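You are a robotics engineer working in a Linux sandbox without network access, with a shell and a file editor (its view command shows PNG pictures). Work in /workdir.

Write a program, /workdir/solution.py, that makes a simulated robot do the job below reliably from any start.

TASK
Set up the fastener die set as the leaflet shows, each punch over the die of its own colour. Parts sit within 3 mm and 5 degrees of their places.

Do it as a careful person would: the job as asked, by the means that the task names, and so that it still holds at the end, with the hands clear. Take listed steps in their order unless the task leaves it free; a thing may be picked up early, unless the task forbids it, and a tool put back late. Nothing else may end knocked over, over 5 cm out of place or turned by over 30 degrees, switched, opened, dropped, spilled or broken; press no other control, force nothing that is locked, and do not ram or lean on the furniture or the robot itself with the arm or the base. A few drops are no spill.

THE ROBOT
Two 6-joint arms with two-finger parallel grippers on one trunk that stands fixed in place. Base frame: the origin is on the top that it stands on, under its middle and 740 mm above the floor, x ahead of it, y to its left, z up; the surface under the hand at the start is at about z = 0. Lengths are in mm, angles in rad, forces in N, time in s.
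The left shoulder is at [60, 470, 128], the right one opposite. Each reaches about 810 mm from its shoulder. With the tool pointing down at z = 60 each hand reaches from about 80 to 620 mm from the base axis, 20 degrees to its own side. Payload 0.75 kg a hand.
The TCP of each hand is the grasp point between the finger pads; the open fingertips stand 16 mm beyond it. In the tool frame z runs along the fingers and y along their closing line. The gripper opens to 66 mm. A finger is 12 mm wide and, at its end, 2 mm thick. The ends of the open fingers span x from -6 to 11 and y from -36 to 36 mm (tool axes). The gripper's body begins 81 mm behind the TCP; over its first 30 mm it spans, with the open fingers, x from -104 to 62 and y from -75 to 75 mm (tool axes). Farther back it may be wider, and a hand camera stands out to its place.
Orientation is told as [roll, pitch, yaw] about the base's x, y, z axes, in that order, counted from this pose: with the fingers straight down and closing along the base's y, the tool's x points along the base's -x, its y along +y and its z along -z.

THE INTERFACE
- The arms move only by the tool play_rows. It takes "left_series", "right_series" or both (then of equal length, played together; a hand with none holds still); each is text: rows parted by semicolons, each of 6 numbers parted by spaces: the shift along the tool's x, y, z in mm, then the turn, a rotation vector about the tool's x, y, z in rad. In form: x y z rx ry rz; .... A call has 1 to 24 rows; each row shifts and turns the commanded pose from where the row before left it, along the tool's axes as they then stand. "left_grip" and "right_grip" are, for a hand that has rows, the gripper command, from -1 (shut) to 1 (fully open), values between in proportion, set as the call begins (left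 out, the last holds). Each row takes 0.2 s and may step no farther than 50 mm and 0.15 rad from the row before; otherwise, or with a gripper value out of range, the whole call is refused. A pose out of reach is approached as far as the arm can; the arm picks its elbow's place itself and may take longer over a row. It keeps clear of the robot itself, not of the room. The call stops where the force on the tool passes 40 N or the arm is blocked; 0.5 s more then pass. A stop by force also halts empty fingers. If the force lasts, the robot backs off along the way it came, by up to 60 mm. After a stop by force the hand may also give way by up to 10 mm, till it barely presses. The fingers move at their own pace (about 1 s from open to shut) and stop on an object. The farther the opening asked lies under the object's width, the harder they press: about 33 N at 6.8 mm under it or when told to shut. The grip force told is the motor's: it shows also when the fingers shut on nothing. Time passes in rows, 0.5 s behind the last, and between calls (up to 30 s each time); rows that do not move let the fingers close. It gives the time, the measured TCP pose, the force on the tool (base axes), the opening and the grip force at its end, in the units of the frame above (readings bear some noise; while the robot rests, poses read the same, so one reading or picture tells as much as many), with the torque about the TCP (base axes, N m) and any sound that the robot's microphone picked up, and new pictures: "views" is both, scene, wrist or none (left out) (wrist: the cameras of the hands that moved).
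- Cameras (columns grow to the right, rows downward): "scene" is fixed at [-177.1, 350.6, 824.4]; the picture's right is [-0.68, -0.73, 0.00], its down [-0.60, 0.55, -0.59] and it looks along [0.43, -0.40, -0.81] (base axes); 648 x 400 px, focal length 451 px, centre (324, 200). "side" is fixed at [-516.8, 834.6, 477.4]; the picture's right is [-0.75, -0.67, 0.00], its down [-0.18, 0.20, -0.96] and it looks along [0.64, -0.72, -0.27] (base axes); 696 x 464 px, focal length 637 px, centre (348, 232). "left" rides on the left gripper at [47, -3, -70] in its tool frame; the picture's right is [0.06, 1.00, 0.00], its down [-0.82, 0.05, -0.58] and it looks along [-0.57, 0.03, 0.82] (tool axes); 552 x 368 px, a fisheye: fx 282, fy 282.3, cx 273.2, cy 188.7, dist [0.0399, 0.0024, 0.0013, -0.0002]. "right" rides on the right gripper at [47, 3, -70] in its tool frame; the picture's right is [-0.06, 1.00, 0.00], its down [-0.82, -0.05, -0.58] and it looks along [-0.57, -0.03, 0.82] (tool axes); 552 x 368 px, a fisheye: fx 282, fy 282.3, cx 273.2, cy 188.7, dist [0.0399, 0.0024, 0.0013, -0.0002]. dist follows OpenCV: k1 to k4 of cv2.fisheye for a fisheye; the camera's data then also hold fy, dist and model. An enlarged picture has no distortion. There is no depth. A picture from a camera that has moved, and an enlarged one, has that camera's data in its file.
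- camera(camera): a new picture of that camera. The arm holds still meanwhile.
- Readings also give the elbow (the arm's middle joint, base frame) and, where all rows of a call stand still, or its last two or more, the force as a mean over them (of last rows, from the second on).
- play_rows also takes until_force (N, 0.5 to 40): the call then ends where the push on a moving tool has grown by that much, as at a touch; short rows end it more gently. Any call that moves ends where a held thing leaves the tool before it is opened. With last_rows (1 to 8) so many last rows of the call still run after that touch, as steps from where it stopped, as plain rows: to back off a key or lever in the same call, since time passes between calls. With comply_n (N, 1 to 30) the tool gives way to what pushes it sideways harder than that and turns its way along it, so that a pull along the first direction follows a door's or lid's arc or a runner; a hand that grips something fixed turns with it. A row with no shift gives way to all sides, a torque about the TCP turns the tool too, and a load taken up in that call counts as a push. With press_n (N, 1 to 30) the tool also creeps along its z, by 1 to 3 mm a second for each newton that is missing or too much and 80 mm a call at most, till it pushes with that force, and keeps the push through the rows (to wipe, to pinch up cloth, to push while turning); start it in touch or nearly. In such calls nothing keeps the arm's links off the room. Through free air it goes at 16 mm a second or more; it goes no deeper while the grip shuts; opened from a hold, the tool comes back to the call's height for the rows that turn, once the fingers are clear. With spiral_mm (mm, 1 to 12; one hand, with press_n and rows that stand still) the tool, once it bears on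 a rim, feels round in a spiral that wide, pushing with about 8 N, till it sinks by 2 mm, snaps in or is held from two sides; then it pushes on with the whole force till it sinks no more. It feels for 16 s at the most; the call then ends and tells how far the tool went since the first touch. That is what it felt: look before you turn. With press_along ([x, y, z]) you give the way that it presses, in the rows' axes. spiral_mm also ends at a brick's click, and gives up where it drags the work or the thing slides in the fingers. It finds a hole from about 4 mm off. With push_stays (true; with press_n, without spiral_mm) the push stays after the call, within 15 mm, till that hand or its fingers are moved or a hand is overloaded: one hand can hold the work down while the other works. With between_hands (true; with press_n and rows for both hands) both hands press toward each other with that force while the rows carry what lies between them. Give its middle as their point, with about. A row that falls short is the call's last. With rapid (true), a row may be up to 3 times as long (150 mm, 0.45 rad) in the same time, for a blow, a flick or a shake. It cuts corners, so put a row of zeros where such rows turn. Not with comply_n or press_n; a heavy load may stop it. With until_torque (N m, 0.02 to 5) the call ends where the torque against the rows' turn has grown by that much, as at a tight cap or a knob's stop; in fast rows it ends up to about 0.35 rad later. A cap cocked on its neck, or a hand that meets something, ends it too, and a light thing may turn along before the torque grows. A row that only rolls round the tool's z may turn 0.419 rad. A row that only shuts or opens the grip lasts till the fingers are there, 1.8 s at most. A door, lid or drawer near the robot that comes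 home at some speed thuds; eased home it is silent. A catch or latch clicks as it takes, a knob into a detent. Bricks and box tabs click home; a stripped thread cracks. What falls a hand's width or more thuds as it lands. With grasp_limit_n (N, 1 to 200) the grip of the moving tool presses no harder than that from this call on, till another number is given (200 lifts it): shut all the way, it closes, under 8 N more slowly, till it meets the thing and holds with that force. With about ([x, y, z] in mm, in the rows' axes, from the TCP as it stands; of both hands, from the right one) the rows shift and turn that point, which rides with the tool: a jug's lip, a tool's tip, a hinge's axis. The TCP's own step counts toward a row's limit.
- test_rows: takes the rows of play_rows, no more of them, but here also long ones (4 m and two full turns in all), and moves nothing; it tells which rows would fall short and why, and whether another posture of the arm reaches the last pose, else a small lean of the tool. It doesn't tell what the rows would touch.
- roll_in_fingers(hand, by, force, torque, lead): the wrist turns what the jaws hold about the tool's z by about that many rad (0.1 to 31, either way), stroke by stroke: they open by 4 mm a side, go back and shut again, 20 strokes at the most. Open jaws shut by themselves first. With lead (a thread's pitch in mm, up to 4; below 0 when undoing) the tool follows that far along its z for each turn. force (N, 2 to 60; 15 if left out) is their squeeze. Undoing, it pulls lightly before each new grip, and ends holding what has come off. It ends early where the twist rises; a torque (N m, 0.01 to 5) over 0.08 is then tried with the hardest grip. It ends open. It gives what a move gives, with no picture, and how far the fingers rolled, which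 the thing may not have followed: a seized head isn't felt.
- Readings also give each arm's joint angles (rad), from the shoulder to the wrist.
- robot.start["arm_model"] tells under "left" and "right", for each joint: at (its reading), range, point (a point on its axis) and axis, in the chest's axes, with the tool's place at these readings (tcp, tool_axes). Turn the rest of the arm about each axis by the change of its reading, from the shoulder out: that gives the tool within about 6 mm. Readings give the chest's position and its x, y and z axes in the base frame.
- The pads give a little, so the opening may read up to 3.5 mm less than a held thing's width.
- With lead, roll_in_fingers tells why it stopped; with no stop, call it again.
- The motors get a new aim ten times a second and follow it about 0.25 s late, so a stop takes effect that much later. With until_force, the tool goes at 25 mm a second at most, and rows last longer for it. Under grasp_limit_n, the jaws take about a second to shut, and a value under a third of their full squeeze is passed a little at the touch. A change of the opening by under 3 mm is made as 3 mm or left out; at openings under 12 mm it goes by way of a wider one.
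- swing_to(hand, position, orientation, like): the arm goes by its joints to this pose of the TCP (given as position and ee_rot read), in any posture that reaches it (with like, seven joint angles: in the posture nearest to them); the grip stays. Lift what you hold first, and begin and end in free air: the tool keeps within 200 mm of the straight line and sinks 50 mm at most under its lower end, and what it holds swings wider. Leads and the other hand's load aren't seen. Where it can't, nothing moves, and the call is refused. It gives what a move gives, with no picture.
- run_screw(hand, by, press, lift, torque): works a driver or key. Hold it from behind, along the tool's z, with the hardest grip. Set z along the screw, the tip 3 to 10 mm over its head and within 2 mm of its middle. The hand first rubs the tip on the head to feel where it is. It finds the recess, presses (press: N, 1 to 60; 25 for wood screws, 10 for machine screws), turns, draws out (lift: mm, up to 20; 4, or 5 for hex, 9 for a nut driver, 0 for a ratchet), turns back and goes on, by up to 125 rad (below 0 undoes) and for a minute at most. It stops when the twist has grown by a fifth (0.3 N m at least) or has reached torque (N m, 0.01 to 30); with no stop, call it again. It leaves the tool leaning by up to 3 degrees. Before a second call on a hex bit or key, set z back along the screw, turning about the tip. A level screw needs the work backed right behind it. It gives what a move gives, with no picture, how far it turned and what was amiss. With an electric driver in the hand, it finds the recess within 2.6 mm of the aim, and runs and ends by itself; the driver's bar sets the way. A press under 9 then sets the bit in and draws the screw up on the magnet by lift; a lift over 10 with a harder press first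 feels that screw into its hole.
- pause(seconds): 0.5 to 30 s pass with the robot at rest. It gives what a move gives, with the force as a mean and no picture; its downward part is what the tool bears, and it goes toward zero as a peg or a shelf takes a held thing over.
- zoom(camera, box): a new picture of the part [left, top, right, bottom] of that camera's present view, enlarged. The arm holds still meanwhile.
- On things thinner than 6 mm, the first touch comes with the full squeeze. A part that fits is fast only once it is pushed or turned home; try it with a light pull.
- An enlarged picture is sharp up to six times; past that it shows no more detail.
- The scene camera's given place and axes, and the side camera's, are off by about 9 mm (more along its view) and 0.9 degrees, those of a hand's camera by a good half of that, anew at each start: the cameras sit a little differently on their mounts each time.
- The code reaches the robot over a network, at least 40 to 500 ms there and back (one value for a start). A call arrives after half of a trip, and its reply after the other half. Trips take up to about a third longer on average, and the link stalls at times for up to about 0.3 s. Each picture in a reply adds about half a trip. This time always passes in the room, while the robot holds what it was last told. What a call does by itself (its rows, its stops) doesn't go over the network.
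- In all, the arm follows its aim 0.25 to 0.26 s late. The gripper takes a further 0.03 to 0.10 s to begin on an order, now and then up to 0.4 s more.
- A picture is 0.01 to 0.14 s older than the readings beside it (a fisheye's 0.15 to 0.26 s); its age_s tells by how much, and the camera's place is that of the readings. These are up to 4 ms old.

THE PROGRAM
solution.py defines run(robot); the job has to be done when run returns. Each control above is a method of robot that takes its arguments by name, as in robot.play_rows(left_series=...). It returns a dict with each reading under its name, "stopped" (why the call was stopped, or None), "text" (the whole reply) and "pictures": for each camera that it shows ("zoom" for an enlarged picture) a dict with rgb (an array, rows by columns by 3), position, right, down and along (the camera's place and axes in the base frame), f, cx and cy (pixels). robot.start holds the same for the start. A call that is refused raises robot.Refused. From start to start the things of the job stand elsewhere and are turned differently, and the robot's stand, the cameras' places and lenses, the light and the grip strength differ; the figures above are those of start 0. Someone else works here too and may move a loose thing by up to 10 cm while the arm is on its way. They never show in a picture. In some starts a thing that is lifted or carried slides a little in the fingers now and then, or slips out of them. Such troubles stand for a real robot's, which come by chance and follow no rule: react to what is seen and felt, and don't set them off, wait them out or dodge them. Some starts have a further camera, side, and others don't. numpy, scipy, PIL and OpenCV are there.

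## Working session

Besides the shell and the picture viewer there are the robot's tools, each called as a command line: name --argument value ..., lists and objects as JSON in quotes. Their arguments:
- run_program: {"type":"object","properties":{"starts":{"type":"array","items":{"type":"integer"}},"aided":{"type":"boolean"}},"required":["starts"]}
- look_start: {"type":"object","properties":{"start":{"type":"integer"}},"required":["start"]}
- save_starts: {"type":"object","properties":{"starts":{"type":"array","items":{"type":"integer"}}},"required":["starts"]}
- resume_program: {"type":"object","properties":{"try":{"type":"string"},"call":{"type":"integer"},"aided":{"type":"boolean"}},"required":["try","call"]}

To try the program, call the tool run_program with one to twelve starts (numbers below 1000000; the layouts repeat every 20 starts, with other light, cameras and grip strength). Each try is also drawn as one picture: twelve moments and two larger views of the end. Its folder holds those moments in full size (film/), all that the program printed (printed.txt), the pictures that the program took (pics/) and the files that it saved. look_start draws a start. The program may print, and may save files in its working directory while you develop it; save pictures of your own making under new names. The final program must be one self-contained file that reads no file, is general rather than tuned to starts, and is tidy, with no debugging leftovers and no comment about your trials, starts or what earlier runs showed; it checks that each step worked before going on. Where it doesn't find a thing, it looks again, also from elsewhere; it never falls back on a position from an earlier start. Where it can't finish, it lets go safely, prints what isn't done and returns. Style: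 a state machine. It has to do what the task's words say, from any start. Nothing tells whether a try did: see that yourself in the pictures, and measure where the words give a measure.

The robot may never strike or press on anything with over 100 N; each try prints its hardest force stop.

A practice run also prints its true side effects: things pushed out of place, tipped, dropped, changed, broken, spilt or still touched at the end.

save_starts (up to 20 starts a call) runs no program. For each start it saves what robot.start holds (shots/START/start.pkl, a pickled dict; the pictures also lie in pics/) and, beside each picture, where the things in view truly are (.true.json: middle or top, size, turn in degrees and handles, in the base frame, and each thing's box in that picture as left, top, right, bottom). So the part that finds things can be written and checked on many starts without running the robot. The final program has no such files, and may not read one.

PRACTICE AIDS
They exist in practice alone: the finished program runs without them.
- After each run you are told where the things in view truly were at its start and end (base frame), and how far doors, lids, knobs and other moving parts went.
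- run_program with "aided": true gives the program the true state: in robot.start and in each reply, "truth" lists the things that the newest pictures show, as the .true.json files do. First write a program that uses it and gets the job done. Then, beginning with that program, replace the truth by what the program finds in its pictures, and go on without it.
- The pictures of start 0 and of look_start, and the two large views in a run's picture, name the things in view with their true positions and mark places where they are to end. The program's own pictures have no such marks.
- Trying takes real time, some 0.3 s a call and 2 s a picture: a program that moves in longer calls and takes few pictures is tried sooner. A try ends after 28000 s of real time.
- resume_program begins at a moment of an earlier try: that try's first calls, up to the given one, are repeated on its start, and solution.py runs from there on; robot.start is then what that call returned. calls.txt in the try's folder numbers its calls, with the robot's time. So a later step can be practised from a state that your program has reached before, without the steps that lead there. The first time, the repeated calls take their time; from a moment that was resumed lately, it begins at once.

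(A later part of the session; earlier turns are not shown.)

```bash
cd /workdir && cat src/10_geom.py src/20_view.py src/25_solids.py
```

```text
import contextlib
import enum
import functools
import itertools

import cv2
import numpy as np
from scipy.optimize import differential_evolution
from scipy.spatial.transform import Rotation

# ---------------------------------------------------------------- geometry

EX, EY, EZ = np.eye(3)
DEG = np.pi / 180


def unit(v):
    v = np.asarray(v, float)
    return v / np.maximum(np.linalg.norm(v, axis=-1, keepdims=True), 1e-12)


def norm(v):
    return np.linalg.norm(v, axis=-1)


def rot(vector):
    return Rotation.from_rotvec(vector).as_matrix()


def rotvec(matrix):
    return Rotation.from_matrix(matrix).as_rotvec()


def angle(a, b):
    return float(np.arccos(np.clip(unit(a) @ unit(b), -1, 1)))


def heading(yaw):
    return np.array([np.cos(yaw), np.sin(yaw), 0.0])


def turn_onto(a, b):
    """The shortest rotation that takes direction a to direction b."""
    axis = np.cross(a, b)
    if norm(axis) < 1e-9:
        axis = np.cross(a, EX if abs(unit(a)[0]) < 0.9 else EY)
    return rot(unit(axis) * angle(a, b))


def pose(position=(0, 0, 0), rotation=np.eye(3)):
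    T = np.eye(4)
    T[:3, :3], T[:3, 3] = rotation, position
    return T


def inv(T):
    return pose(-T[:3, :3].T @ T[:3, 3], T[:3, :3].T)


def apply(T, points):
    return np.asarray(points, float) @ T[:3, :3].T + T[:3, 3]


def nudged(T, change):
    """T shifted by change[:3] and turned about its own origin by change[3:], in its parent's axes."""
    return pose(T[:3, 3] + change[:3], rot(change[3:]) @ T[:3, :3])


def shifted(T, shift):
    return pose(T[:3, 3] + shift, T[:3, :3])


def change_to(A, B):
    """The change with nudged(A, change) == B."""
    return np.r_[B[:3, 3] - A[:3, 3], rotvec(B[:3, :3] @ A[:3, :3].T)]


def differs(A, B, by):
    """Whether points around two poses lie more than so many millimetres apart."""
    return norm(change_to(A, B) * np.repeat([1, 30], 3)) > by


def half_turned(T):
    return T @ np.diag([-1.0, -1, 1, 1])


def upended(T):
    return T @ np.diag([1.0, -1, -1, 1])


def levelled(T):
    """The nearest pose that stands upright on the table."""
    return pose(T[:3, 3] * [1, 1, 0], turn_onto(T[:3, 2], EZ) @ T[:3, :3])


def box_corners(low, high):
    return np.array(list(itertools.product(*zip(low, high))), float)


# ---------------------------------------------------------------- pictures and edge fitting

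EDGE_HALF = 0.015      # contrast per pixel at which an edge counts half
EDGE_BINS = 8
SHAPE_TOLERANCE = 0.12
# Each colour's green and warm tone, in light that leaves the table neither warm nor cold.
COLOURS = [("green", 0.2, 0), ("grey", 0.02, -0.03), ("grey", 0.04, 0.1), ("wood", 0.07, 0.3), ("brass", 0.22, 0.4),
           ("red", -0.35, 0.45), ("blue", -0.04, -0.33)]


def camera_pose(picture):
    u, _, v = np.linalg.svd(np.array([picture[k] for k in ("right", "down", "along")], float).T)
    return pose(picture["position"], u @ v)


def sample(image, uv):
    uv = np.asarray(uv, np.float32)
    flat = uv.reshape(-1, 2)
    padded = np.zeros((max(1, -(-len(flat) // 1024)) * 1024, 2), np.float32)
    padded[:len(flat)] = np.clip(flat, -1e4, 1e4)
    out = cv2.remap(image, padded.reshape(-1, 1024, 2), None, cv2.INTER_LINEAR, borderMode=cv2.BORDER_REPLICATE)
    return out.reshape((-1,) + image.shape[2:])[:len(flat)].reshape(uv.shape[:-1] + image.shape[2:])


class View:
    """A picture without distortion, and the pose T of its camera."""

    def __init__(self, picture, T=None, usual_table=(4.9, 0, 0)):
        self.rgb = np.ascontiguousarray(picture["rgb"], np.uint8)
        self.T = camera_pose(picture) if T is None else T
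        self.f = float(picture["f"])
        self.centre = np.array([picture["cx"], picture["cy"]], float) - 0.5
        self.size = np.array(self.rgb.shape[1::-1])
        self.hidden = np.zeros(self.rgb.shape[:2], np.uint8)
        self.usual_table = usual_table
        self._edge_maps = {}

    @property
    def tones(self):
        """How light, how green and how warm each pixel is."""
        r, g, b = cv2.split(np.log(cv2.GaussianBlur(self.rgb.astype(np.float32), (0, 0), 0.8) + 25))
        return cv2.merge([(r + g + b) / 3, g - (r + b) / 2, (r - b) / 2])

    def table_tones(self):
        """How light and how warm the table looks."""
        tones = self.tones[::4, ::4]
        green = tones[(tones[..., 1] > 0.15) & (np.abs(tones[..., 2]) < 0.16)]
        return np.float32(np.median(green, axis=0) * [1, 0, 1] if len(green) > 2000 else self.usual_table)

    def colours(self):
        light, green, warm = cv2.split(self.tones - self.table_tones)
        nearest = np.argmin([(green - g) ** 2 + (warm - w) ** 2 for _, g, w in COLOURS], axis=0)
        return np.uint8(np.where((nearest <= 2) & (light < -0.6), len(COLOURS), nearest))

    def coloured(self, *names):
        """The pixels that have one of the named colours; a dark grey or green is 'black'."""
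        return np.array([name in names for name, _, _ in COLOURS] + ["black" in names])[self.colours]

    def coils(self):
        """The inside of blue patches. Edges there are left out, or a spring's coils would be taken for its ends."""
        blue = cv2.morphologyEx(np.uint8(self.coloured("blue")), cv2.MORPH_CLOSE, np.ones((7, 7), np.uint8))
        return cv2.erode(blue, cv2.getStructuringElement(cv2.MORPH_ELLIPSE, (7, 7)))

    def project(self, points):
        q = apply(inv(self.T), points)
        return q[..., :2] / np.maximum(q[..., 2:], 1.0) * self.f + self.centre

    def rays(self, uv):
        n = (np.asarray(uv, float) - self.centre) / self.f
        return unit(np.concatenate([n, np.ones(n.shape[:-1] + (1,))], -1)) @ self.T[:3, :3].T

    def at_height(self, uv, z):
        d = self.rays(uv)
        return self.T[:3, 3] + d * (z - self.T[2, 3]) / np.minimum(d[..., 2:], -1e-3)

    def pixels_per_mm(self, point):
        return self.f / max(apply(inv(self.T), point)[2], 1.0)

    def shows(self, uv):
        inside = np.all((uv > 2) & (uv < self.size - 3), axis=-1)
        return inside & (sample(self.hidden, uv) == 0)

    def hull_mask(self, points, grow=0):
        """The pixels covered by the convex hull of points."""
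        mask = np.zeros_like(self.hidden)
        depth = apply(inv(self.T), points)[:, 2] - 10
        front = depth > 0
        share = depth[front, None, None] / (depth[front, None, None] - depth[~front, None])
        cuts = points[front, None] + share * (points[~front] - points[front, None])
        points = np.vstack([points[front], cuts.reshape(-1, 3)])
        if len(points) >= 3:
            hull = cv2.convexHull(np.clip(self.project(points), -1e5, 1e5).round().astype(np.int32))
            cv2.fillConvexPoly(mask, hull, 255)
            if grow >= 1:
                cv2.polylines(mask, [hull], True, 255, int(2 * grow))
        return mask

    def hide(self, points, grow=0):
        self.hidden = self.hidden | self.hull_mask(points, grow)
        self._edge_maps = {}

    def edge_maps(self, cell):
        """Coarse maps of edge strength, one for each direction of the edge's normal."""
        if cell not in self._edge_maps:
            small = cv2.GaussianBlur(self.tones, (0, 0), 0.3 * cell)
            gx, gy = (cv2.Sobel(small, cv2.CV_32F, *d) / 8 for d in ((1, 0), (0, 1)))
            xx, yy, xy = (gx * gx).sum(2), (gy * gy).sum(2), (gx * gy).sum(2)
            power = np.hypot(xx - yy, 2 * xy)
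            strength, twice = power / (power + EDGE_HALF ** 2), np.arctan2(2 * xy, xx - yy)
            maps = []
            for k in range(EDGE_BINS):
                layer = strength * np.cos(twice - np.float32(2 * np.pi * k / EDGE_BINS)).clip(-0.3, 1)
                layer[self.coils > 0], layer[self.hidden > 0] = 0, 0.1
                maps.append(cv2.GaussianBlur(layer, (0, 0), 0.45 * cell)[::cell, ::cell])
            self._edge_maps[cell] = np.array(maps)
        return self._edge_maps[cell]

    def edges_across(self, uv, normals, reach):
        """The strongest edges on the lines through uv along normals: their offsets and strengths."""
        steps = np.arange(-reach - 2, reach + 3)
        along = normals[:, ::-1] * [1, -1]
        lines = uv[:, None] + steps[None, :, None] * normals[:, None]
        tones = sum(sample(self.tones, lines + k * along[:, None]) for k in (-1.5, 0, 1.5)) / 3
        slope = norm(tones[:, 2:] - tones[:, :-2]) / 2
        before, here, after = slope[:, :-2], slope[:, 1:-1], slope[:, 2:]
        peak = (here > before) & (here >= after) & (self.shows(lines) & (sample(self.coils, lines) == 0))[:, 2:-2]
        offset = steps[2:-2] + np.clip(0.5 * (after - before) / np.maximum(2 * here - before - after, 1e-9), -1, 1)
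        strength = np.where(peak, here ** 2 / (here ** 2 + EDGE_HALF ** 2), 0)
        best = np.argsort(-strength, axis=1)[:, :5]
        return np.take_along_axis(offset, best, 1), np.take_along_axis(strength, best, 1)


def line_edge(a, b, spacing):
    """Samples along a straight edge: rows of point and direction."""
    a, b = np.array(a, float), np.array(b, float)
    count = max(2, int(norm(b - a) / spacing))
    t = (np.arange(count)[:, None] + 0.5) / count
    return np.hstack([a + t * (b - a), np.tile(unit(b - a), (count, 1))])


def ring_edge(centre, radius, count):
    t = (np.arange(count) + 0.5) * 2 * np.pi / count
    c, s, zero = np.cos(t), np.sin(t), np.zeros(count)
    return np.hstack([np.array(centre) + radius * np.c_[c, s, zero], np.c_[-s, c, zero]])


def rectangle_edge(centre, half_x, half_y, spacing):
    corners = np.array(centre) + np.array([[-1, -1, 0], [1, -1, 0], [1, 1, 0], [-1, 1, 0]]) * [half_x, half_y, 0]
    return np.vstack([line_edge(corners[i - 1], corners[i], spacing) for i in range(4)])


def box_edges(eye, half, spacing):
    """The top edges of a box about the origin, and those of its bottom edges that face eye."""
    top, bottom = (rectangle_edge(z * EZ, *half[:2], spacing) for z in (half[2], -half[2]))
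    return np.vstack([top, bottom[((eye - bottom[:, :3]) * np.cross(bottom[:, 3:], EZ)).sum(1) > 0]])


def flank_edges(eye, x, radius, low, high, spacing):
    """The two outlines of an upright cylinder at (x, 0), seen from eye."""
    away = np.hypot(eye[0] - x, eye[1])
    if away < radius * 1.05:
        return np.zeros((0, 6))
    toward, half = np.arctan2(eye[1], eye[0] - x), np.arccos(radius / away)
    feet = [x * EX + radius * heading(toward + side * half) for side in (-1, 1)]
    return np.vstack([line_edge(foot + low * EZ, foot + high * EZ, spacing) for foot in feet])


def behind_cylinder(points, eye, x, radius, low, high):
    """Which points an upright cylinder at (x, 0) hides from eye."""
    d = eye - points
    p = points[:, :2] - [x, 0]
    rise = np.where(np.abs(d[:, 2]) < 1e-6, 1e-6, d[:, 2])
    t = np.sort([(low - points[:, 2]) / rise, (high - points[:, 2]) / rise], axis=0).clip(0, 1)
    nearest = np.clip(-(p * d[:, :2]).sum(1) / np.maximum((d[:, :2] ** 2).sum(1), 1e-9), t[0], t[1])
    return (t[1] - t[0] > 1e-4) & (norm(p + nearest[:, None] * d[:, :2]) < radius)


class Fit:
    """A model's pose T found in a view. support is the share of its edges that the picture bears out,
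    seen the share that lay in sight, and weight the inverse covariance of a change of T."""

    def __init__(self, T, support=0.0, seen=0.0, weight=np.zeros((6, 6))):
        self.T, self.support, self.seen, self.weight = T, support, seen, weight

    @property
    def score(self):
        return self.support * self.seen + 0.3 * (1 - self.seen)


def project_edges(view, model, T):
    """A model's edge samples in the picture: points, pixels and normals."""
    edges = model(apply(inv(T), view.T[:3, 3]))
    points = apply(T, edges[:, :3])
    uv = view.project(points)
    tangent = unit(view.project(apply(T, edges[:, :3] + 0.05 * edges[:, 3:])) - uv)
    return points, uv, tangent[:, ::-1] * [1, -1]


def measure_edges(view, model, T, blur):
    """For each edge sample in sight: how many pixels a change of T moves it, the offsets and strengths of the
    picture's edges near it, and the picture's scale. Last comes the number of all samples."""
    points, uv, normals = project_edges(view, model, T)
    shown = view.shows(uv)
    points, uv, normals = points[shown], uv[shown], normals[shown]
    q = apply(inv(view.T), points)
    scale = view.f / q[:, 2]
    pull = np.c_[normals, -(normals * q[:, :2]).sum(1) / q[:, 2]] * scale[:, None] @ view.T[:3, :3].T
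    reach = int(2.5 * np.clip(blur * view.pixels_per_mm(T[:3, 3]), 1, 40)) + 2
    offset, strength = view.edges_across(uv, normals, reach)
    return np.hstack([pull, np.cross(points - T[:3, 3], pull)]), offset, strength, scale, [len(shown)]


def refine(views, model, T, spread, blur, anchor=None):
    """Pull a model onto the pictures' edges. The columns of spread are the changes of the pose that are
    to be expected about anchor; blur is how many millimetres off the edges may lie at first."""
    anchor = T if anchor is None else anchor
    spread = np.diag(spread) if np.ndim(spread) == 1 else spread
    x = np.linalg.lstsq(spread, change_to(anchor, T), rcond=None)[0]
    finest = max(0.9 / max(view.pixels_per_mm(T[:3, 3]) for view in views), SHAPE_TOLERANCE)
    blur = max(blur, 1.5 * finest)
    for stage in np.geomspace(blur, 1.3 * finest, 2 + int(np.log2(blur / finest))):
        T = nudged(anchor, spread @ x)
        measured = [measure_edges(view, model, T, stage) for view in views]
        full, offset, strength, scale, counts = map(np.concatenate, zip(*measured))
        if len(full) < 8:
            return Fit(T)
        J, step = full @ spread, np.zeros(len(x))
        for narrowing in (1, 1, 0.7, 0.55):
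            width = np.maximum(max(narrowing * stage, SHAPE_TOLERANCE) * scale, 0.9)
            near = strength * np.exp(-0.5 * ((offset - (J @ step)[:, None]) / width[:, None]) ** 2)
            total = near.sum(1)
            aim = (near * offset).sum(1) / (total + 1e-9)
            w = total / (total + 0.15) / (1.5 * width) ** 2
            step = np.linalg.solve(J.T @ (J * w[:, None]) + np.eye(len(x)), J.T @ (w * aim) - x)
        x = x + step
    return Fit(nudged(anchor, spread @ x), float(near.max(1).mean()), len(full) / counts.sum(),
               full.T @ (full * w[:, None]))


def polish(views, model, fit, spread, anchor=None, tries=10):
    """Try a fit again from poses that look much the same: close edges are easily taken for one another."""
    anchor = fit.T if anchor is None else anchor
    spread = np.diag(spread) if np.ndim(spread) == 1 else spread
    for noise in np.random.default_rng(0).normal(size=(tries, spread.shape[1])):
        leeway = np.linalg.cholesky(np.linalg.inv(0.004 * spread.T @ fit.weight @ spread + np.eye(len(noise))))
        other = refine(views, model, nudged(fit.T, 0.7 * spread @ leeway @ noise), spread, 1.0, anchor)
        fit = max(fit, other, key=lambda fit: fit.score)
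    return fit


def slide(view, model, T, n, cell):
    """How well a model's edges match the picture when shifted by -n to n cells of so many pixels."""
    _, uv, normals = project_edges(view, model, T)
    maps = view.edge_maps(cell)
    padded = np.pad(maps, ((0, 0), (2 * n + 1,) * 2, (2 * n + 1,) * 2), constant_values=0.1)
    at = np.clip(np.round(uv / cell), -n - 1, np.array(maps.shape[:0:-1]) + n).astype(int) + n + 1
    bins = np.round(np.arctan2(normals[:, 1], normals[:, 0]) * EDGE_BINS / np.pi).astype(int) % EDGE_BINS
    total = np.zeros((2 * n + 1,) * 2, np.float32)
    for k, (u, v) in zip(bins, at):
        total += padded[k, v:v + 2 * n + 1, u:u + 2 * n + 1]
    return total / len(uv)


def peaks(scores, count, size):
    """The rows and columns of the highest peaks of a map."""
    found = np.argwhere(scores >= cv2.dilate(scores, np.ones((size, size), np.uint8)))
    return found[np.argsort(-scores[tuple(found.T)])[:count]]


# ---------------------------------------------------------------- solids and clearance

FAR = 25.0      # a clearance beyond this makes no difference


class Solid:
    """A box about the origin of T, with its upright edges rounded by radius.
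    One that is not opaque only marks room to keep out of."""

    def __init__(self, T, half, radius=0.0, opaque=True):
        self.T, self.half, self.radius, self.opaque = T, np.asarray(half, float), radius, opaque

    def moved(self, T):
        return Solid(T @ self.T, self.half, self.radius, self.opaque)

    def grown(self, margin):
        return Solid(self.T, self.half + margin, self.radius + margin)

    def distance(self, points):
        out = np.abs((points - self.T[:3, 3]) @ self.T[:3, :3]) - self.half
        x, y, z = out[..., 0] + self.radius, out[..., 1] + self.radius, out[..., 2]
        flat = np.hypot(np.maximum(x, 0), np.maximum(y, 0)) + np.minimum(np.maximum(x, y), 0) - self.radius
        return np.hypot(np.maximum(flat, 0), np.maximum(z, 0)) + np.minimum(np.maximum(flat, z), 0)

    def hull(self):
        rim = ring_edge((0, 0, 0), 1, 24)[:, :3]
        rim = np.sign(rim) * (self.half - self.radius) + self.radius * rim
        return apply(self.T, np.vstack([rim + self.half * EZ, rim - self.half * EZ]))

    def balls(self, size):
        """Rows of centre and radius that together enclose the solid."""
        counts = np.ceil(2 * self.half / size).astype(int)
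        cell = self.half / counts
        centres = np.array(list(itertools.product(*(np.linspace(c - h, h - c, n) for h, c, n in zip(self.half, cell, counts)))))
        return np.c_[apply(self.T, centres), np.full(len(centres), norm(cell))]


def box(low, high, opaque=True):
    low, high = np.array(low, float), np.array(high, float)
    return Solid(pose((low + high) / 2), (high - low) / 2, 0.0, opaque)


def rod(a, b, radius):
    a, b = np.array(a, float), np.array(b, float)
    return Solid(pose((a + b) / 2, turn_onto(EZ, b - a)), (radius, radius, norm(b - a) / 2), radius)


def placed(solids, T):
    return [solid.moved(T) for solid in solids]


def clearances(solids, groups):
    """How far each of N postures keeps from each solid. A group is the centres (N, K, 3) and radii (K) of
    balls that lie near one another."""
    least = np.full((len(groups[0][0]), len(solids)), FAR)
    for centres, radii in groups:
        middle = centres.mean(1)
        extent = (norm(centres - middle[:, None]) + radii).max(1, initial=0)
        for i, solid in enumerate(solids):
            near = solid.distance(middle) - extent < least[:, i]
            if near.any():
                least[near, i] = np.minimum(least[near, i], (solid.distance(centres[near]) - radii).min(1))
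    return least


def distance_to(solids, points):
    return np.min([solid.distance(points) for solid in solids], axis=0)


def unhidden(model, T, solids):
    """A model at about T without the edges that lie in or behind the solids."""
    solids = placed([solid for solid in solids if solid.opaque and solid.distance(T[:3, 3]) < 130], inv(T))

    def edges(eye):
        edges = model(eye)
        rays = edges[:, :3] + np.r_[1, 2:110:4][:, None, None] * unit(eye - edges[:, :3])
        return edges[distance_to(solids, rays).min(0) > -0.2]

    remembered = functools.cache(lambda *eye: edges(np.array(eye)))
    return (lambda eye: remembered(*np.round(eye / 4) * 4)) if solids else model
```

```bash
cd /workdir && cat src/30_models.py src/40_arm.py
```

```text
# ---------------------------------------------------------------- the things on the table

# The die base's frame: x from the SNAP socket to the RIVET socket, y away from the labels, z up from the table.
SOCKET_X = {"snap": -34.0, "eyelet": 0.0, "rivet": 34.0}
POST_X = (-68.0, 68.0)
SOCKET_FLOOR, BASE_TOP, POST_TOP, POST_RADIUS = 12.0, 22.0, 95.0, 5.9
PLATE_BOTTOM, PLATE_TOP = 62.0, 76.0
BASE_SOLIDS = [box((-112, -36, 0), (112, 36, 13)), box((-88, -34, 0), (88, 34, BASE_TOP))] + [
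    rod((x, 0, 0), (x, 0, POST_TOP), POST_RADIUS) for x in POST_X]
WORK_ZONE = box((-88, -32, 0), (88, 32, 120))      # no loose part may be here while the set is put together


def base_edges(eye):
    flange = rectangle_edge((0, 0, 11.5), 111.75, 35.8, 6)
    edges = [flange[(np.abs(flange[:, 0]) > 90) | (flange[:, 1] * eye[1] > 34 * 34)],
             rectangle_edge((0, 0, BASE_TOP), 87.8, 33.9, 6)]
    for x in SOCKET_X.values():
        edges += [ring_edge((x, 0, BASE_TOP - 1), 10.75, 24), rectangle_edge((x, -25, BASE_TOP + 0.55), 15, 4.55, 4)]
    for x in POST_X:
        edges += [flank_edges(eye, x, POST_RADIUS, BASE_TOP, POST_TOP - 5, 6), ring_edge((x, 0, POST_TOP), 4.25, 14)]
    edges += [ring_edge((x, y, 13), 4.3, 8) for x in (-100, 100) for y in (-22, 22)]
    edges = np.vstack(edges)
    for x in POST_X:
        edges = edges[~behind_cylinder(edges[:, :3], eye, x, POST_RADIUS - 0.3, BASE_TOP, POST_TOP - 2)]
    return edges


class Turned:
    """A round part about its middle, z along its axis: cylinders as (radius, low, high) and further rims as
    (radius, z). The fingers take it at grip_z, or up to grip_shift nearer to the end that they come from."""

    turns = np.array([pose(rotation=rot(turn * DEG * EZ)) for turn in range(0, 360, 10)])      # leave it the same
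    rolls = [0]

    def __init__(self, cylinders, rims, grip_z, grip_shift, reversible=False):
        self.cylinders, self.grip_z, self.grip_shift, self.reversible = cylinders, grip_z, grip_shift, reversible
        self.width = 2 * cylinders[0][0]
        self.half_height = max(high for _, _, high in cylinders)
        self.solids = [rod(low * EZ, high * EZ, radius) for radius, low, high in cylinders]
        rims = list(rims) + [(radius, z) for radius, *ends in cylinders for z in ends]
        self.rims = np.vstack([ring_edge(z * EZ, radius, int(3.5 * radius)) for radius, z in rims])

    def edges(self, eye):
        rims = self.rims[np.abs((unit(eye - self.rims[:, :3]) * self.rims[:, 3:]).sum(1)) < 0.88]
        return self.in_front(np.vstack([rims] + [flank_edges(eye, 0, *each, 2) for each in self.cylinders]), eye)

    def in_front(self, edges, eye):
        return edges[~np.any([behind_cylinder(edges[:, :3], eye, 0, radius - 0.05, low + 0.05, high - 0.05)
                              for radius, low, high in self.cylinders], axis=0)]

    @staticmethod
    def spread(T, shift, turn):
        """The changes of pose that show: a turn about its own axis does not."""
        spread = np.zeros((6, 5))
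        spread[:3, :3], spread[3:, 3:] = shift * np.eye(3), turn * T[:3, :2]
        return spread


class Spring(Turned):
    """Of a spring only the outline is used."""

    def edges(self, eye):
        edges = super().edges(eye)
        return self.in_front(edges, 2 * edges[:, :3] - eye)


class Plate:
    """The punch plate about its middle, x along it. The hand may roll a little about x to get into a gap."""

    turns = np.array([pose(), half_turned(pose())])
    rolls = np.array([0, -5, 5, -9, 9]) * DEG
    width, half_height, grip_z, grip_shift, reversible = 42.0, 7.0, 0.0, 1.5, True
    solids = [box((-86, -21, -7), (86, 21, 7))]
    holes = np.vstack([ring_edge((x, 0, 6.8), 6.3, 20) for x in POST_X]
                      + [ring_edge((x, 0, 6.8), 5.15, 20) for x in SOCKET_X.values()])

    def edges(self, eye):
        return np.vstack([box_edges(eye, (86, 21, 6.8), 4), self.holes])

    @staticmethod
    def spread(T, shift, turn):
        spread = np.zeros((6, 6))
        spread[:3, :3], spread[3:, 3:] = shift * np.eye(3), turn * T[:3, :3]
        return spread


def die_shape(*dish_radii):
    return Turned([(10, -11, 11), (9, -12, 12)], [(radius, 12) for radius in dish_radii], 0, 6.5)


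PUNCH = Turned([(9.5, 4.25, 17.7), (8, 10, 19.25), (5, -17.2, 4.25), (3.5, -19.25, -17)], [], 11.25, 1.5)
SPRING = Spring([(10.8, 18.7, 19.7), (10.8, -19.7, -18.7), (10.35, -18.9, 18.9)], [], 0, 8, True)
PLATE = Plate()
PLAIN_DIE = die_shape()
DIES = {"snap": die_shape(7.5), "eyelet": die_shape(7), "rivet": die_shape(4)}
FINISHES = {"silver": (0.05, 0.02), "black": (-0.9, 0), "brass": (-0.3, 0.38), "blue": (-0.55, -0.34)}    # light, warm


def resting(shape, T):
    """The pose T of a part, raised or lowered until the part touches the table."""
    return shifted(T, -min(solid.moved(T).hull()[:, 2].min() for solid in shape.solids) * EZ)


class Prop:
    """A loose thing that is not part of the set, about the middle of its foot: boxes and further solids."""

    def __init__(self, name, boxes, more=()):
        self.name, self.boxes, self.solids = name, boxes, boxes + list(more)

    def edges(self, eye):
        edges = [(solid.T, box_edges(apply(inv(solid.T), eye), solid.half, 6)) for solid in self.boxes]
        return np.vstack([np.hstack([apply(T, edge[:, :3]), edge[:, 3:] @ T[:3, :3].T]) for T, edge in edges])


BOARD = pose((0, -96, 0), rot(-28 * DEG * EX))
LEAFLET = Prop("leaflet", [box((-210, -96, 0), (210, 97, 4)), box((-210, 0, 0), (210, 4, 300)).moved(BOARD)],
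               [box((-160, 0, 0), (160, 150, 220)).moved(BOARD)])
HOLDER = Prop("punch holder", [box((-65, -22, 0), (65, 22, 34))])
REST = Prop("plate rest", [box((-55, -30, 0), (-43, 30, 12)), box((43, -30, 0), (55, 30, 12)), box((-43, -7, 0), (43, 7, 5))])


class Part:
    """A part of the set: where it is (T, None while unknown), its seat in the base's frame, and how far it
    slides from where it enters that seat."""

    def __init__(self, name, shape, finish, x, bottom, entry):
        self.name, self.shape, self.finish = name, shape, finish
        self.seat, self.depth = pose((x, 0, bottom + shape.half_height)), entry - bottom
        self.T = None
        self.seated = False

    def solids(self, T=None):
        return placed(self.shape.solids, self.T if T is None else T)

    def matches(self, T, seat):
        """Whether the part at T is well within what is allowed of a seat."""
        ends = [(x, 0, 0) for x in POST_X] if self.shape is PLATE else [(0, 0, 0)]
        off = norm(apply(T, ends)[:, None] - apply(seat, ends)).min(1).max()
        lean = angle(T[:3, 2], seat[:3, 2])
        return off < 2.2 and (lean < 4.5 * DEG or self.shape.reversible and lean > 175.5 * DEG)


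def parts_in_order():
    """The parts in the order of the leaflet's steps."""
    finishes = {"snap": "silver", "eyelet": "brass", "rivet": "black"}
    return ([Part(f"{kind} die", DIES[kind], finishes[kind], x, SOCKET_FLOOR, BASE_TOP) for kind, x in SOCKET_X.items()]
            + [Part(f"{side} spring", SPRING, "blue", x, BASE_TOP, POST_TOP) for side, x in zip(("left", "right"), POST_X)]
            + [Part("punch plate", PLATE, "red", 0, PLATE_BOTTOM, POST_TOP)]
            + [Part(f"{kind} punch", PUNCH, finishes[kind], x, PLATE_TOP - 23.5, PLATE_TOP) for kind, x in SOCKET_X.items()])


# ---------------------------------------------------------------- the arms

TOOL_DOWN = np.diag([-1.0, 1.0, -1.0])
# How far an arm may differ from its readings: joint zeros, the camera on the hand, the arm on its stand.
ARM_SPREAD = np.r_[0.025, 0.012, 0.015, 0.05, 0.03, 0.06, [5] * 3, [0.007] * 3, [2.5] * 3, [0.008] * 3]
# The joints keep away from a stretched elbow and a straight wrist.
HANDY_RANGE = np.array([[-np.inf, -1.0, 0.55, -1.75, 0.25, -np.inf], [np.inf, np.inf, 2.65, 1.75, np.inf, np.inf]])

PAD = np.array([3.4, 0.0, 10.0])        # the point between the fingertips that holds a part, in the tool's frame
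FULL_OPENING = 66.0
HAND_BODY = np.vstack([solid.balls(36) for solid in (
    box((-35, -76, -105), (25, 76, -78)), box((25, -18, -108), (62, 18, -60)),
    box((-112, -24, -148), (-30, 24, -100)), box((-35, -33, -200), (35, 33, -105)))])
TRUNK = [rod((0, 0, 0), (0, 0, 48), 50), rod((0, 0, 0), (0, 0, 105), 42), rod((0, 0, 70), (-230, 0, 890), 26)]
GUARDED_FOOT = Solid(pose(60 * EZ), (91, 91, 17), 78)       # of an arm: the robot keeps its fingers well off this
TABLE = box((-2000, -2000, -500), (2000, 2000, 0), False)


def finger_section(length):
    """The x and y range of a finger so far from its tip, y counted outward from the tip's inner edge."""
    return (max(-1.65 - 0.48 * length, -32), 8.4 + 0.23 * length), (0.1 * length, min(1.5 + 0.5 * length, 30))


def finger_balls(opening, lengths):
    balls = []
    for length in lengths:
        (back, front), (inner, outer) = finger_section(length)
        radius = (outer - inner) / 2
        for x in np.linspace(back + 0.7 * radius, front - 0.7 * radius, 4):
            balls += [(x, side * (opening / 2 + inner + radius), 15.5 - length, 1.1 * radius) for side in (-1, 1)]
    return np.array(balls)


def carried(balls, T):
    """The centres and radii of balls that ride on the tool, for each of its poses T."""
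    return balls[:, :3] @ T[:, :3, :3].transpose(0, 2, 1) + T[:, None, :3, 3], balls[:, 3]


def finger_hulls(opening):
    for side in (-1, 1):
        sections = [(length, *finger_section(length)) for length in (0, 25, 50, 65)]
        yield np.array([(x, side * (opening / 2 + y), 15.5 - length) for length, xs, ys in sections for x in xs for y in ys])


def turns(axis, angles):
    """Rotation matrices about y (axis 1) or z (axis 2)."""
    R = np.zeros(np.shape(angles) + (3, 3))
    i, j = (axis + 1) % 3, (axis + 2) % 3
    R[..., axis, axis] = 1
    R[..., i, i] = R[..., j, j] = np.cos(angles)
    R[..., j, i] = np.sin(angles)
    R[..., i, j] = -R[..., j, i]
    return R


class Friction:
    """How far each joint's command has to lead it: by middle + half to turn it up, by middle - half to turn it
    down. Both are learnt as the arm moves; the shoulder's grow with the weight that it holds out."""

    scatter = np.array([1.2, 3.0, 4.0, 2.5, 3.0, 3.0]) / 1000

    def __init__(self):
        self.state = np.array([[0, -17, -9, 0, 0, 0], [5, 10, 8, 2, 2, 4.5]]).T / 1000
        self.doubt = self.scatter[:, None, None] ** 2 * np.diag([1, 0.3])

    @staticmethod
    def burden(q):
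        return np.array([1, 0.2 + 0.6 * (np.sin(q[1] + 0.2) + np.sin(q[1] + q[2])), 1, 1, 1, 1])

    def lead(self, q, sense=0):
        return (self.state[:, 0] + sense * self.state[:, 1]) * self.burden(q)

    def unsettle(self, travel):
        self.doubt += self.scatter[:, None, None] ** 2 * np.diag([1, 0.05]) * min(0.02 + 3 * travel, 1)

    def observe(self, q, sense, lead):
        for j in np.nonzero(sense)[0]:
            h = np.array([1, sense[j]]) * self.burden(q)[j]
            gain = self.doubt[j] @ h / (h @ self.doubt[j] @ h + self.scatter[j] ** 2)
            self.state[j] += gain * np.clip(lead[j] - self.state[j] @ h, -4 * self.scatter[j], 4 * self.scatter[j])
            self.doubt[j] -= np.outer(gain, h @ self.doubt[j])
        self.state[:, 1] = np.maximum(self.state[:, 1], 0.0005)


class Arm:
    """One arm's kinematics. Joint angles are always those of the readings; the 'read' pose is what the robot
    takes them for, and the true pose is where the calibration puts the hand."""

    def __init__(self, name, start):
        model = start["arm_model"][name]
        points = np.array(model["point"])
        upper = points[3] - points[1]
        self.name = name
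        self.sign = float(np.sign(model["axis"][0][2]))
        self.shoulder = points[1] + np.round(start["chest position"])
        self.lengths = norm(upper), norm(points[5] - points[3]), norm(model["tcp"] - points[5])
        self.crook = np.arctan2(upper @ heading(self.sign * model["at"][0]), upper[2]) - model["at"][1]
        self.limits = np.clip(np.delete(model["range"], 2, 0).T, *HANDY_RANGE)
        self.read_mount = inv(self.reading(start)) @ camera_pose(start["pictures"][name])
        self.correct(np.zeros(len(ARM_SPREAD)))
        self.update(start)
        self.aim = self.q.copy()
        self.friction = Friction()
        self.sense = np.zeros(6)    # which way each joint was last turned
        self.barred = []    # postures beyond which the robot would not go
        self.load = []      # the solids of what the hand holds, in the tool's frame

    def correct(self, errors):
        self.zeros = errors[:6]
        self.mount = nudged(self.read_mount, errors[6:12])
        self.stand = nudged(pose(self.shoulder), errors[12:]) @ pose(-self.shoulder)

    def reading(self, reply):
        R = Rotation.from_euler("xyz", reply[self.name + "_ee_rot"]).as_matrix() @ TOOL_DOWN
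        return pose(reply[self.name + "_position"], R)

    def update(self, reply):
        q = np.delete(reply[self.name + "_joint angles"], 2)
        self.q = q + np.linalg.pinv(self.jacobian(q)[:3]) @ (reply[self.name + "_position"] - self.links(q)[0][:3, 3])
        self.opening = float(reply[self.name + "_opening"])
        self.force = np.array(reply[self.name + "_force"], float)

    def links(self, q):
        """The read poses of the tool, with the places of elbow and wrist."""
        q = np.moveaxis(q, -1, 0)
        swivel = turns(2, self.sign * q[0])
        forearm = swivel @ turns(1, q[1] + q[2])
        elbow = self.shoulder + self.lengths[0] * (swivel @ turns(1, q[1] + self.crook))[..., 2]
        wrist = elbow + self.lengths[1] * forearm[..., 2]
        T = np.zeros(q.shape[1:] + (4, 4))
        T[..., :3, :3] = forearm @ turns(2, self.sign * q[3]) @ turns(1, q[4]) @ turns(2, self.sign * q[5])
        T[..., :3, 3], T[..., 3, 3] = wrist + self.lengths[2] * T[..., :3, 2], 1
        return T, elbow, wrist

    def jacobian(self, q):
        T = self.links(q + 1e-5 * np.eye(7, 6))[0]
        return np.hstack([T[:6, :3, 3] - T[6, :3, 3], rotvec(T[:6, :3, :3] @ T[6, :3, :3].T)]).T / 1e-5

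    def read_joints(self, T):
        upper, fore, hand = self.lengths
        wrist = T[..., :3, 3] - hand * T[..., :3, 2] - self.shoulder
        span = norm(wrist)
        swivel, lean = np.arctan2(wrist[..., 1], wrist[..., 0]), np.arccos(wrist[..., 2] / span)
        raised = lean - np.arccos(np.clip((upper ** 2 + span ** 2 - fore ** 2) / (2 * upper * span), -1, 1))
        bent = lean + np.arccos(np.clip((fore ** 2 + span ** 2 - upper ** 2) / (2 * fore * span), -1, 1))
        M = np.swapaxes(turns(2, swivel) @ turns(1, bent), -1, -2) @ T[..., :3, :3]
        return np.stack([self.sign * swivel, raised - self.crook, bent - raised + self.crook,
                         self.sign * np.arctan2(M[..., 1, 2], M[..., 0, 2]), np.arccos(np.clip(M[..., 2, 2], -1, 1)),
                         self.sign * np.arctan2(M[..., 2, 1], -M[..., 2, 0])], -1)

    def tool_at(self, q):
        return self.stand @ self.links(q + self.zeros)[0]

    def joints_for(self, T):
        return self.read_joints(inv(self.stand) @ T) - self.zeros

    @property
    def tool(self):
        return self.tool_at(self.q)

    def easy_aim(self):
        """The command under which the arm stays where it is and pushes on nothing."""
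        return self.q + self.friction.lead(self.q)

    def slack(self, q):
        return np.minimum(q - self.limits[0], self.limits[1] - q).min(-1)

    def balls(self, q, opening, loaded=True, margin=0.0):
        """Groups of balls that enclose the arm and its load in each of the postures q, the hand's body with a margin."""
        T, elbow, wrist = self.links(q + self.zeros)
        T = self.stand @ T
        on_tool = [finger_balls(opening, (1, 3, 6, 9.5, 14, 20)), finger_balls(opening, (26, 33, 42, 52, 65, 80))]
        on_tool += [HAND_BODY + [0, 0, 0, margin]] + [solid.balls(15) for solid in self.load if loaded]
        groups = [carried(balls, T) for balls in on_tool]
        share = np.linspace(0, 1, 7)[:, None]
        groups.append((wrist[:, None] + share * (elbow - wrist)[:, None], np.array([55, 50, 42, 42, 42, 45, 60])))
        groups.append((elbow[:, None] + share[1:4] * (self.shoulder - elbow)[:, None], np.array([60, 55, 50])))
        return groups

    def own_room(self, q, opening):
        """How far the hand keeps from its own arm, and from where the robot will not let it go."""
        T, elbow, wrist = self.links(q)
        centres, radii = carried(finger_balls(opening, (1, 6, 14, 28, 50, 80)), T)
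        rooms = [GUARDED_FOOT.distance(centres - self.shoulder * [1, 1, 0]) - radii - 22]
        rooms += [30 * (np.abs(q[:, None] - np.reshape(self.barred, (-1, 6))) / [0.15, 0.1, 0.1, 0.3, 0.2, 0.5] - 1).max(2)]
        centres, radii = carried(HAND_BODY[HAND_BODY[:, 2] > -150], T)
        for end, radius in ((wrist, 15), (self.shoulder, 30)):
            link, off = (end - elbow)[:, None], centres - elbow[:, None]
            share = np.clip((off * link).sum(2) / (link ** 2).sum(2), 0, 0.85)
            rooms.append(norm(off - share[..., None] * link) - radii - radius)
        return np.hstack(rooms).min(1)

    def room(self, q, solids, opening, loaded=True, margin=0.0):
        """How far each of the postures q keeps from each solid, and last from the arm itself."""
        return np.c_[clearances(solids, self.balls(q, opening, loaded, margin)), self.own_room(q, opening)]

    def stand_solids(self):
        foot = self.shoulder * [1, 1, 0]
        return [rod(foot, foot + 14 * EZ, 112), rod(foot, foot + 170 * EZ, 75),
                box(foot + [-200, -60, 0], foot + [0, 60, 65])]

    def moving_solids(self, q):
        tool, elbow, wrist = self.links(q + self.zeros)
        return [rod(self.shoulder, elbow + 60 * unit(elbow - self.shoulder), 70),
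                rod(elbow, wrist + 50 * unit(wrist - elbow), 50),
                box((-112, -76, -230), (62, 76, -55)).moved(tool), box((-32, -62, -60), (28, 62, 16)).moved(tool)]


class Calibration:
    """Learns the arms' errors and the die base's place together, from hand-camera sightings of the base."""

    def __init__(self, arms, base):
        self.arms, self.anchor, self.base = arms, base, base
        self.x = np.zeros(3 + len(ARM_SPREAD) * len(arms))
        self.sightings = {arm: [] for arm in arms}

    def add(self, arm, view, fit):
        """Keep where the base lay as seen from the camera, and how sure that is."""
        noise = 4 * np.linalg.inv(fit.weight + 1e-6 * np.eye(6)) + np.diag([0.15] * 3 + [0.001] * 3) ** 2
        self.sightings[arm].append((view.q, inv(view.T) @ fit.T, np.linalg.inv(np.linalg.cholesky(noise))))
        for _ in range(3):
            misses = self.misses(self.x)
            J = np.array([(self.misses(self.x + 1e-3 * e) - misses).ravel() for e in np.eye(len(self.x))]).T / 1e-3
            step, w = np.zeros_like(self.x), np.ones(misses.size)
            for _ in range(4):
                step = -np.linalg.solve(J.T @ (J * w[:, None]) + np.eye(len(step)), J.T @ (w * misses.ravel()) + self.x)
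                w = np.repeat(1 / (1 + ((misses + (J @ step).reshape(-1, 6)) ** 2).sum(1) / 40), 6)
            self.x = self.x + step
        self.misses(self.x)

    def misses(self, x):
        self.base = nudged(self.anchor, np.array([15 * x[0], 15 * x[1], 0, 0, 0, 0.03 * x[2]]))
        rows = []
        for arm, errors in zip(self.arms, x[3:].reshape(len(self.arms), -1)):
            arm.correct(errors * ARM_SPREAD)
            if self.sightings[arm]:
                q, seen, sureness = (np.array(column) for column in zip(*self.sightings[arm]))
                T = arm.tool_at(q) @ arm.mount @ seen
                miss = np.hstack([T[:, :3, 3] - self.base[:3, 3], rotvec(T[:, :3, :3] @ self.base[:3, :3].T)])
                rows.append(np.einsum("nij,nj->ni", sureness, miss))
        return np.vstack(rows)
```

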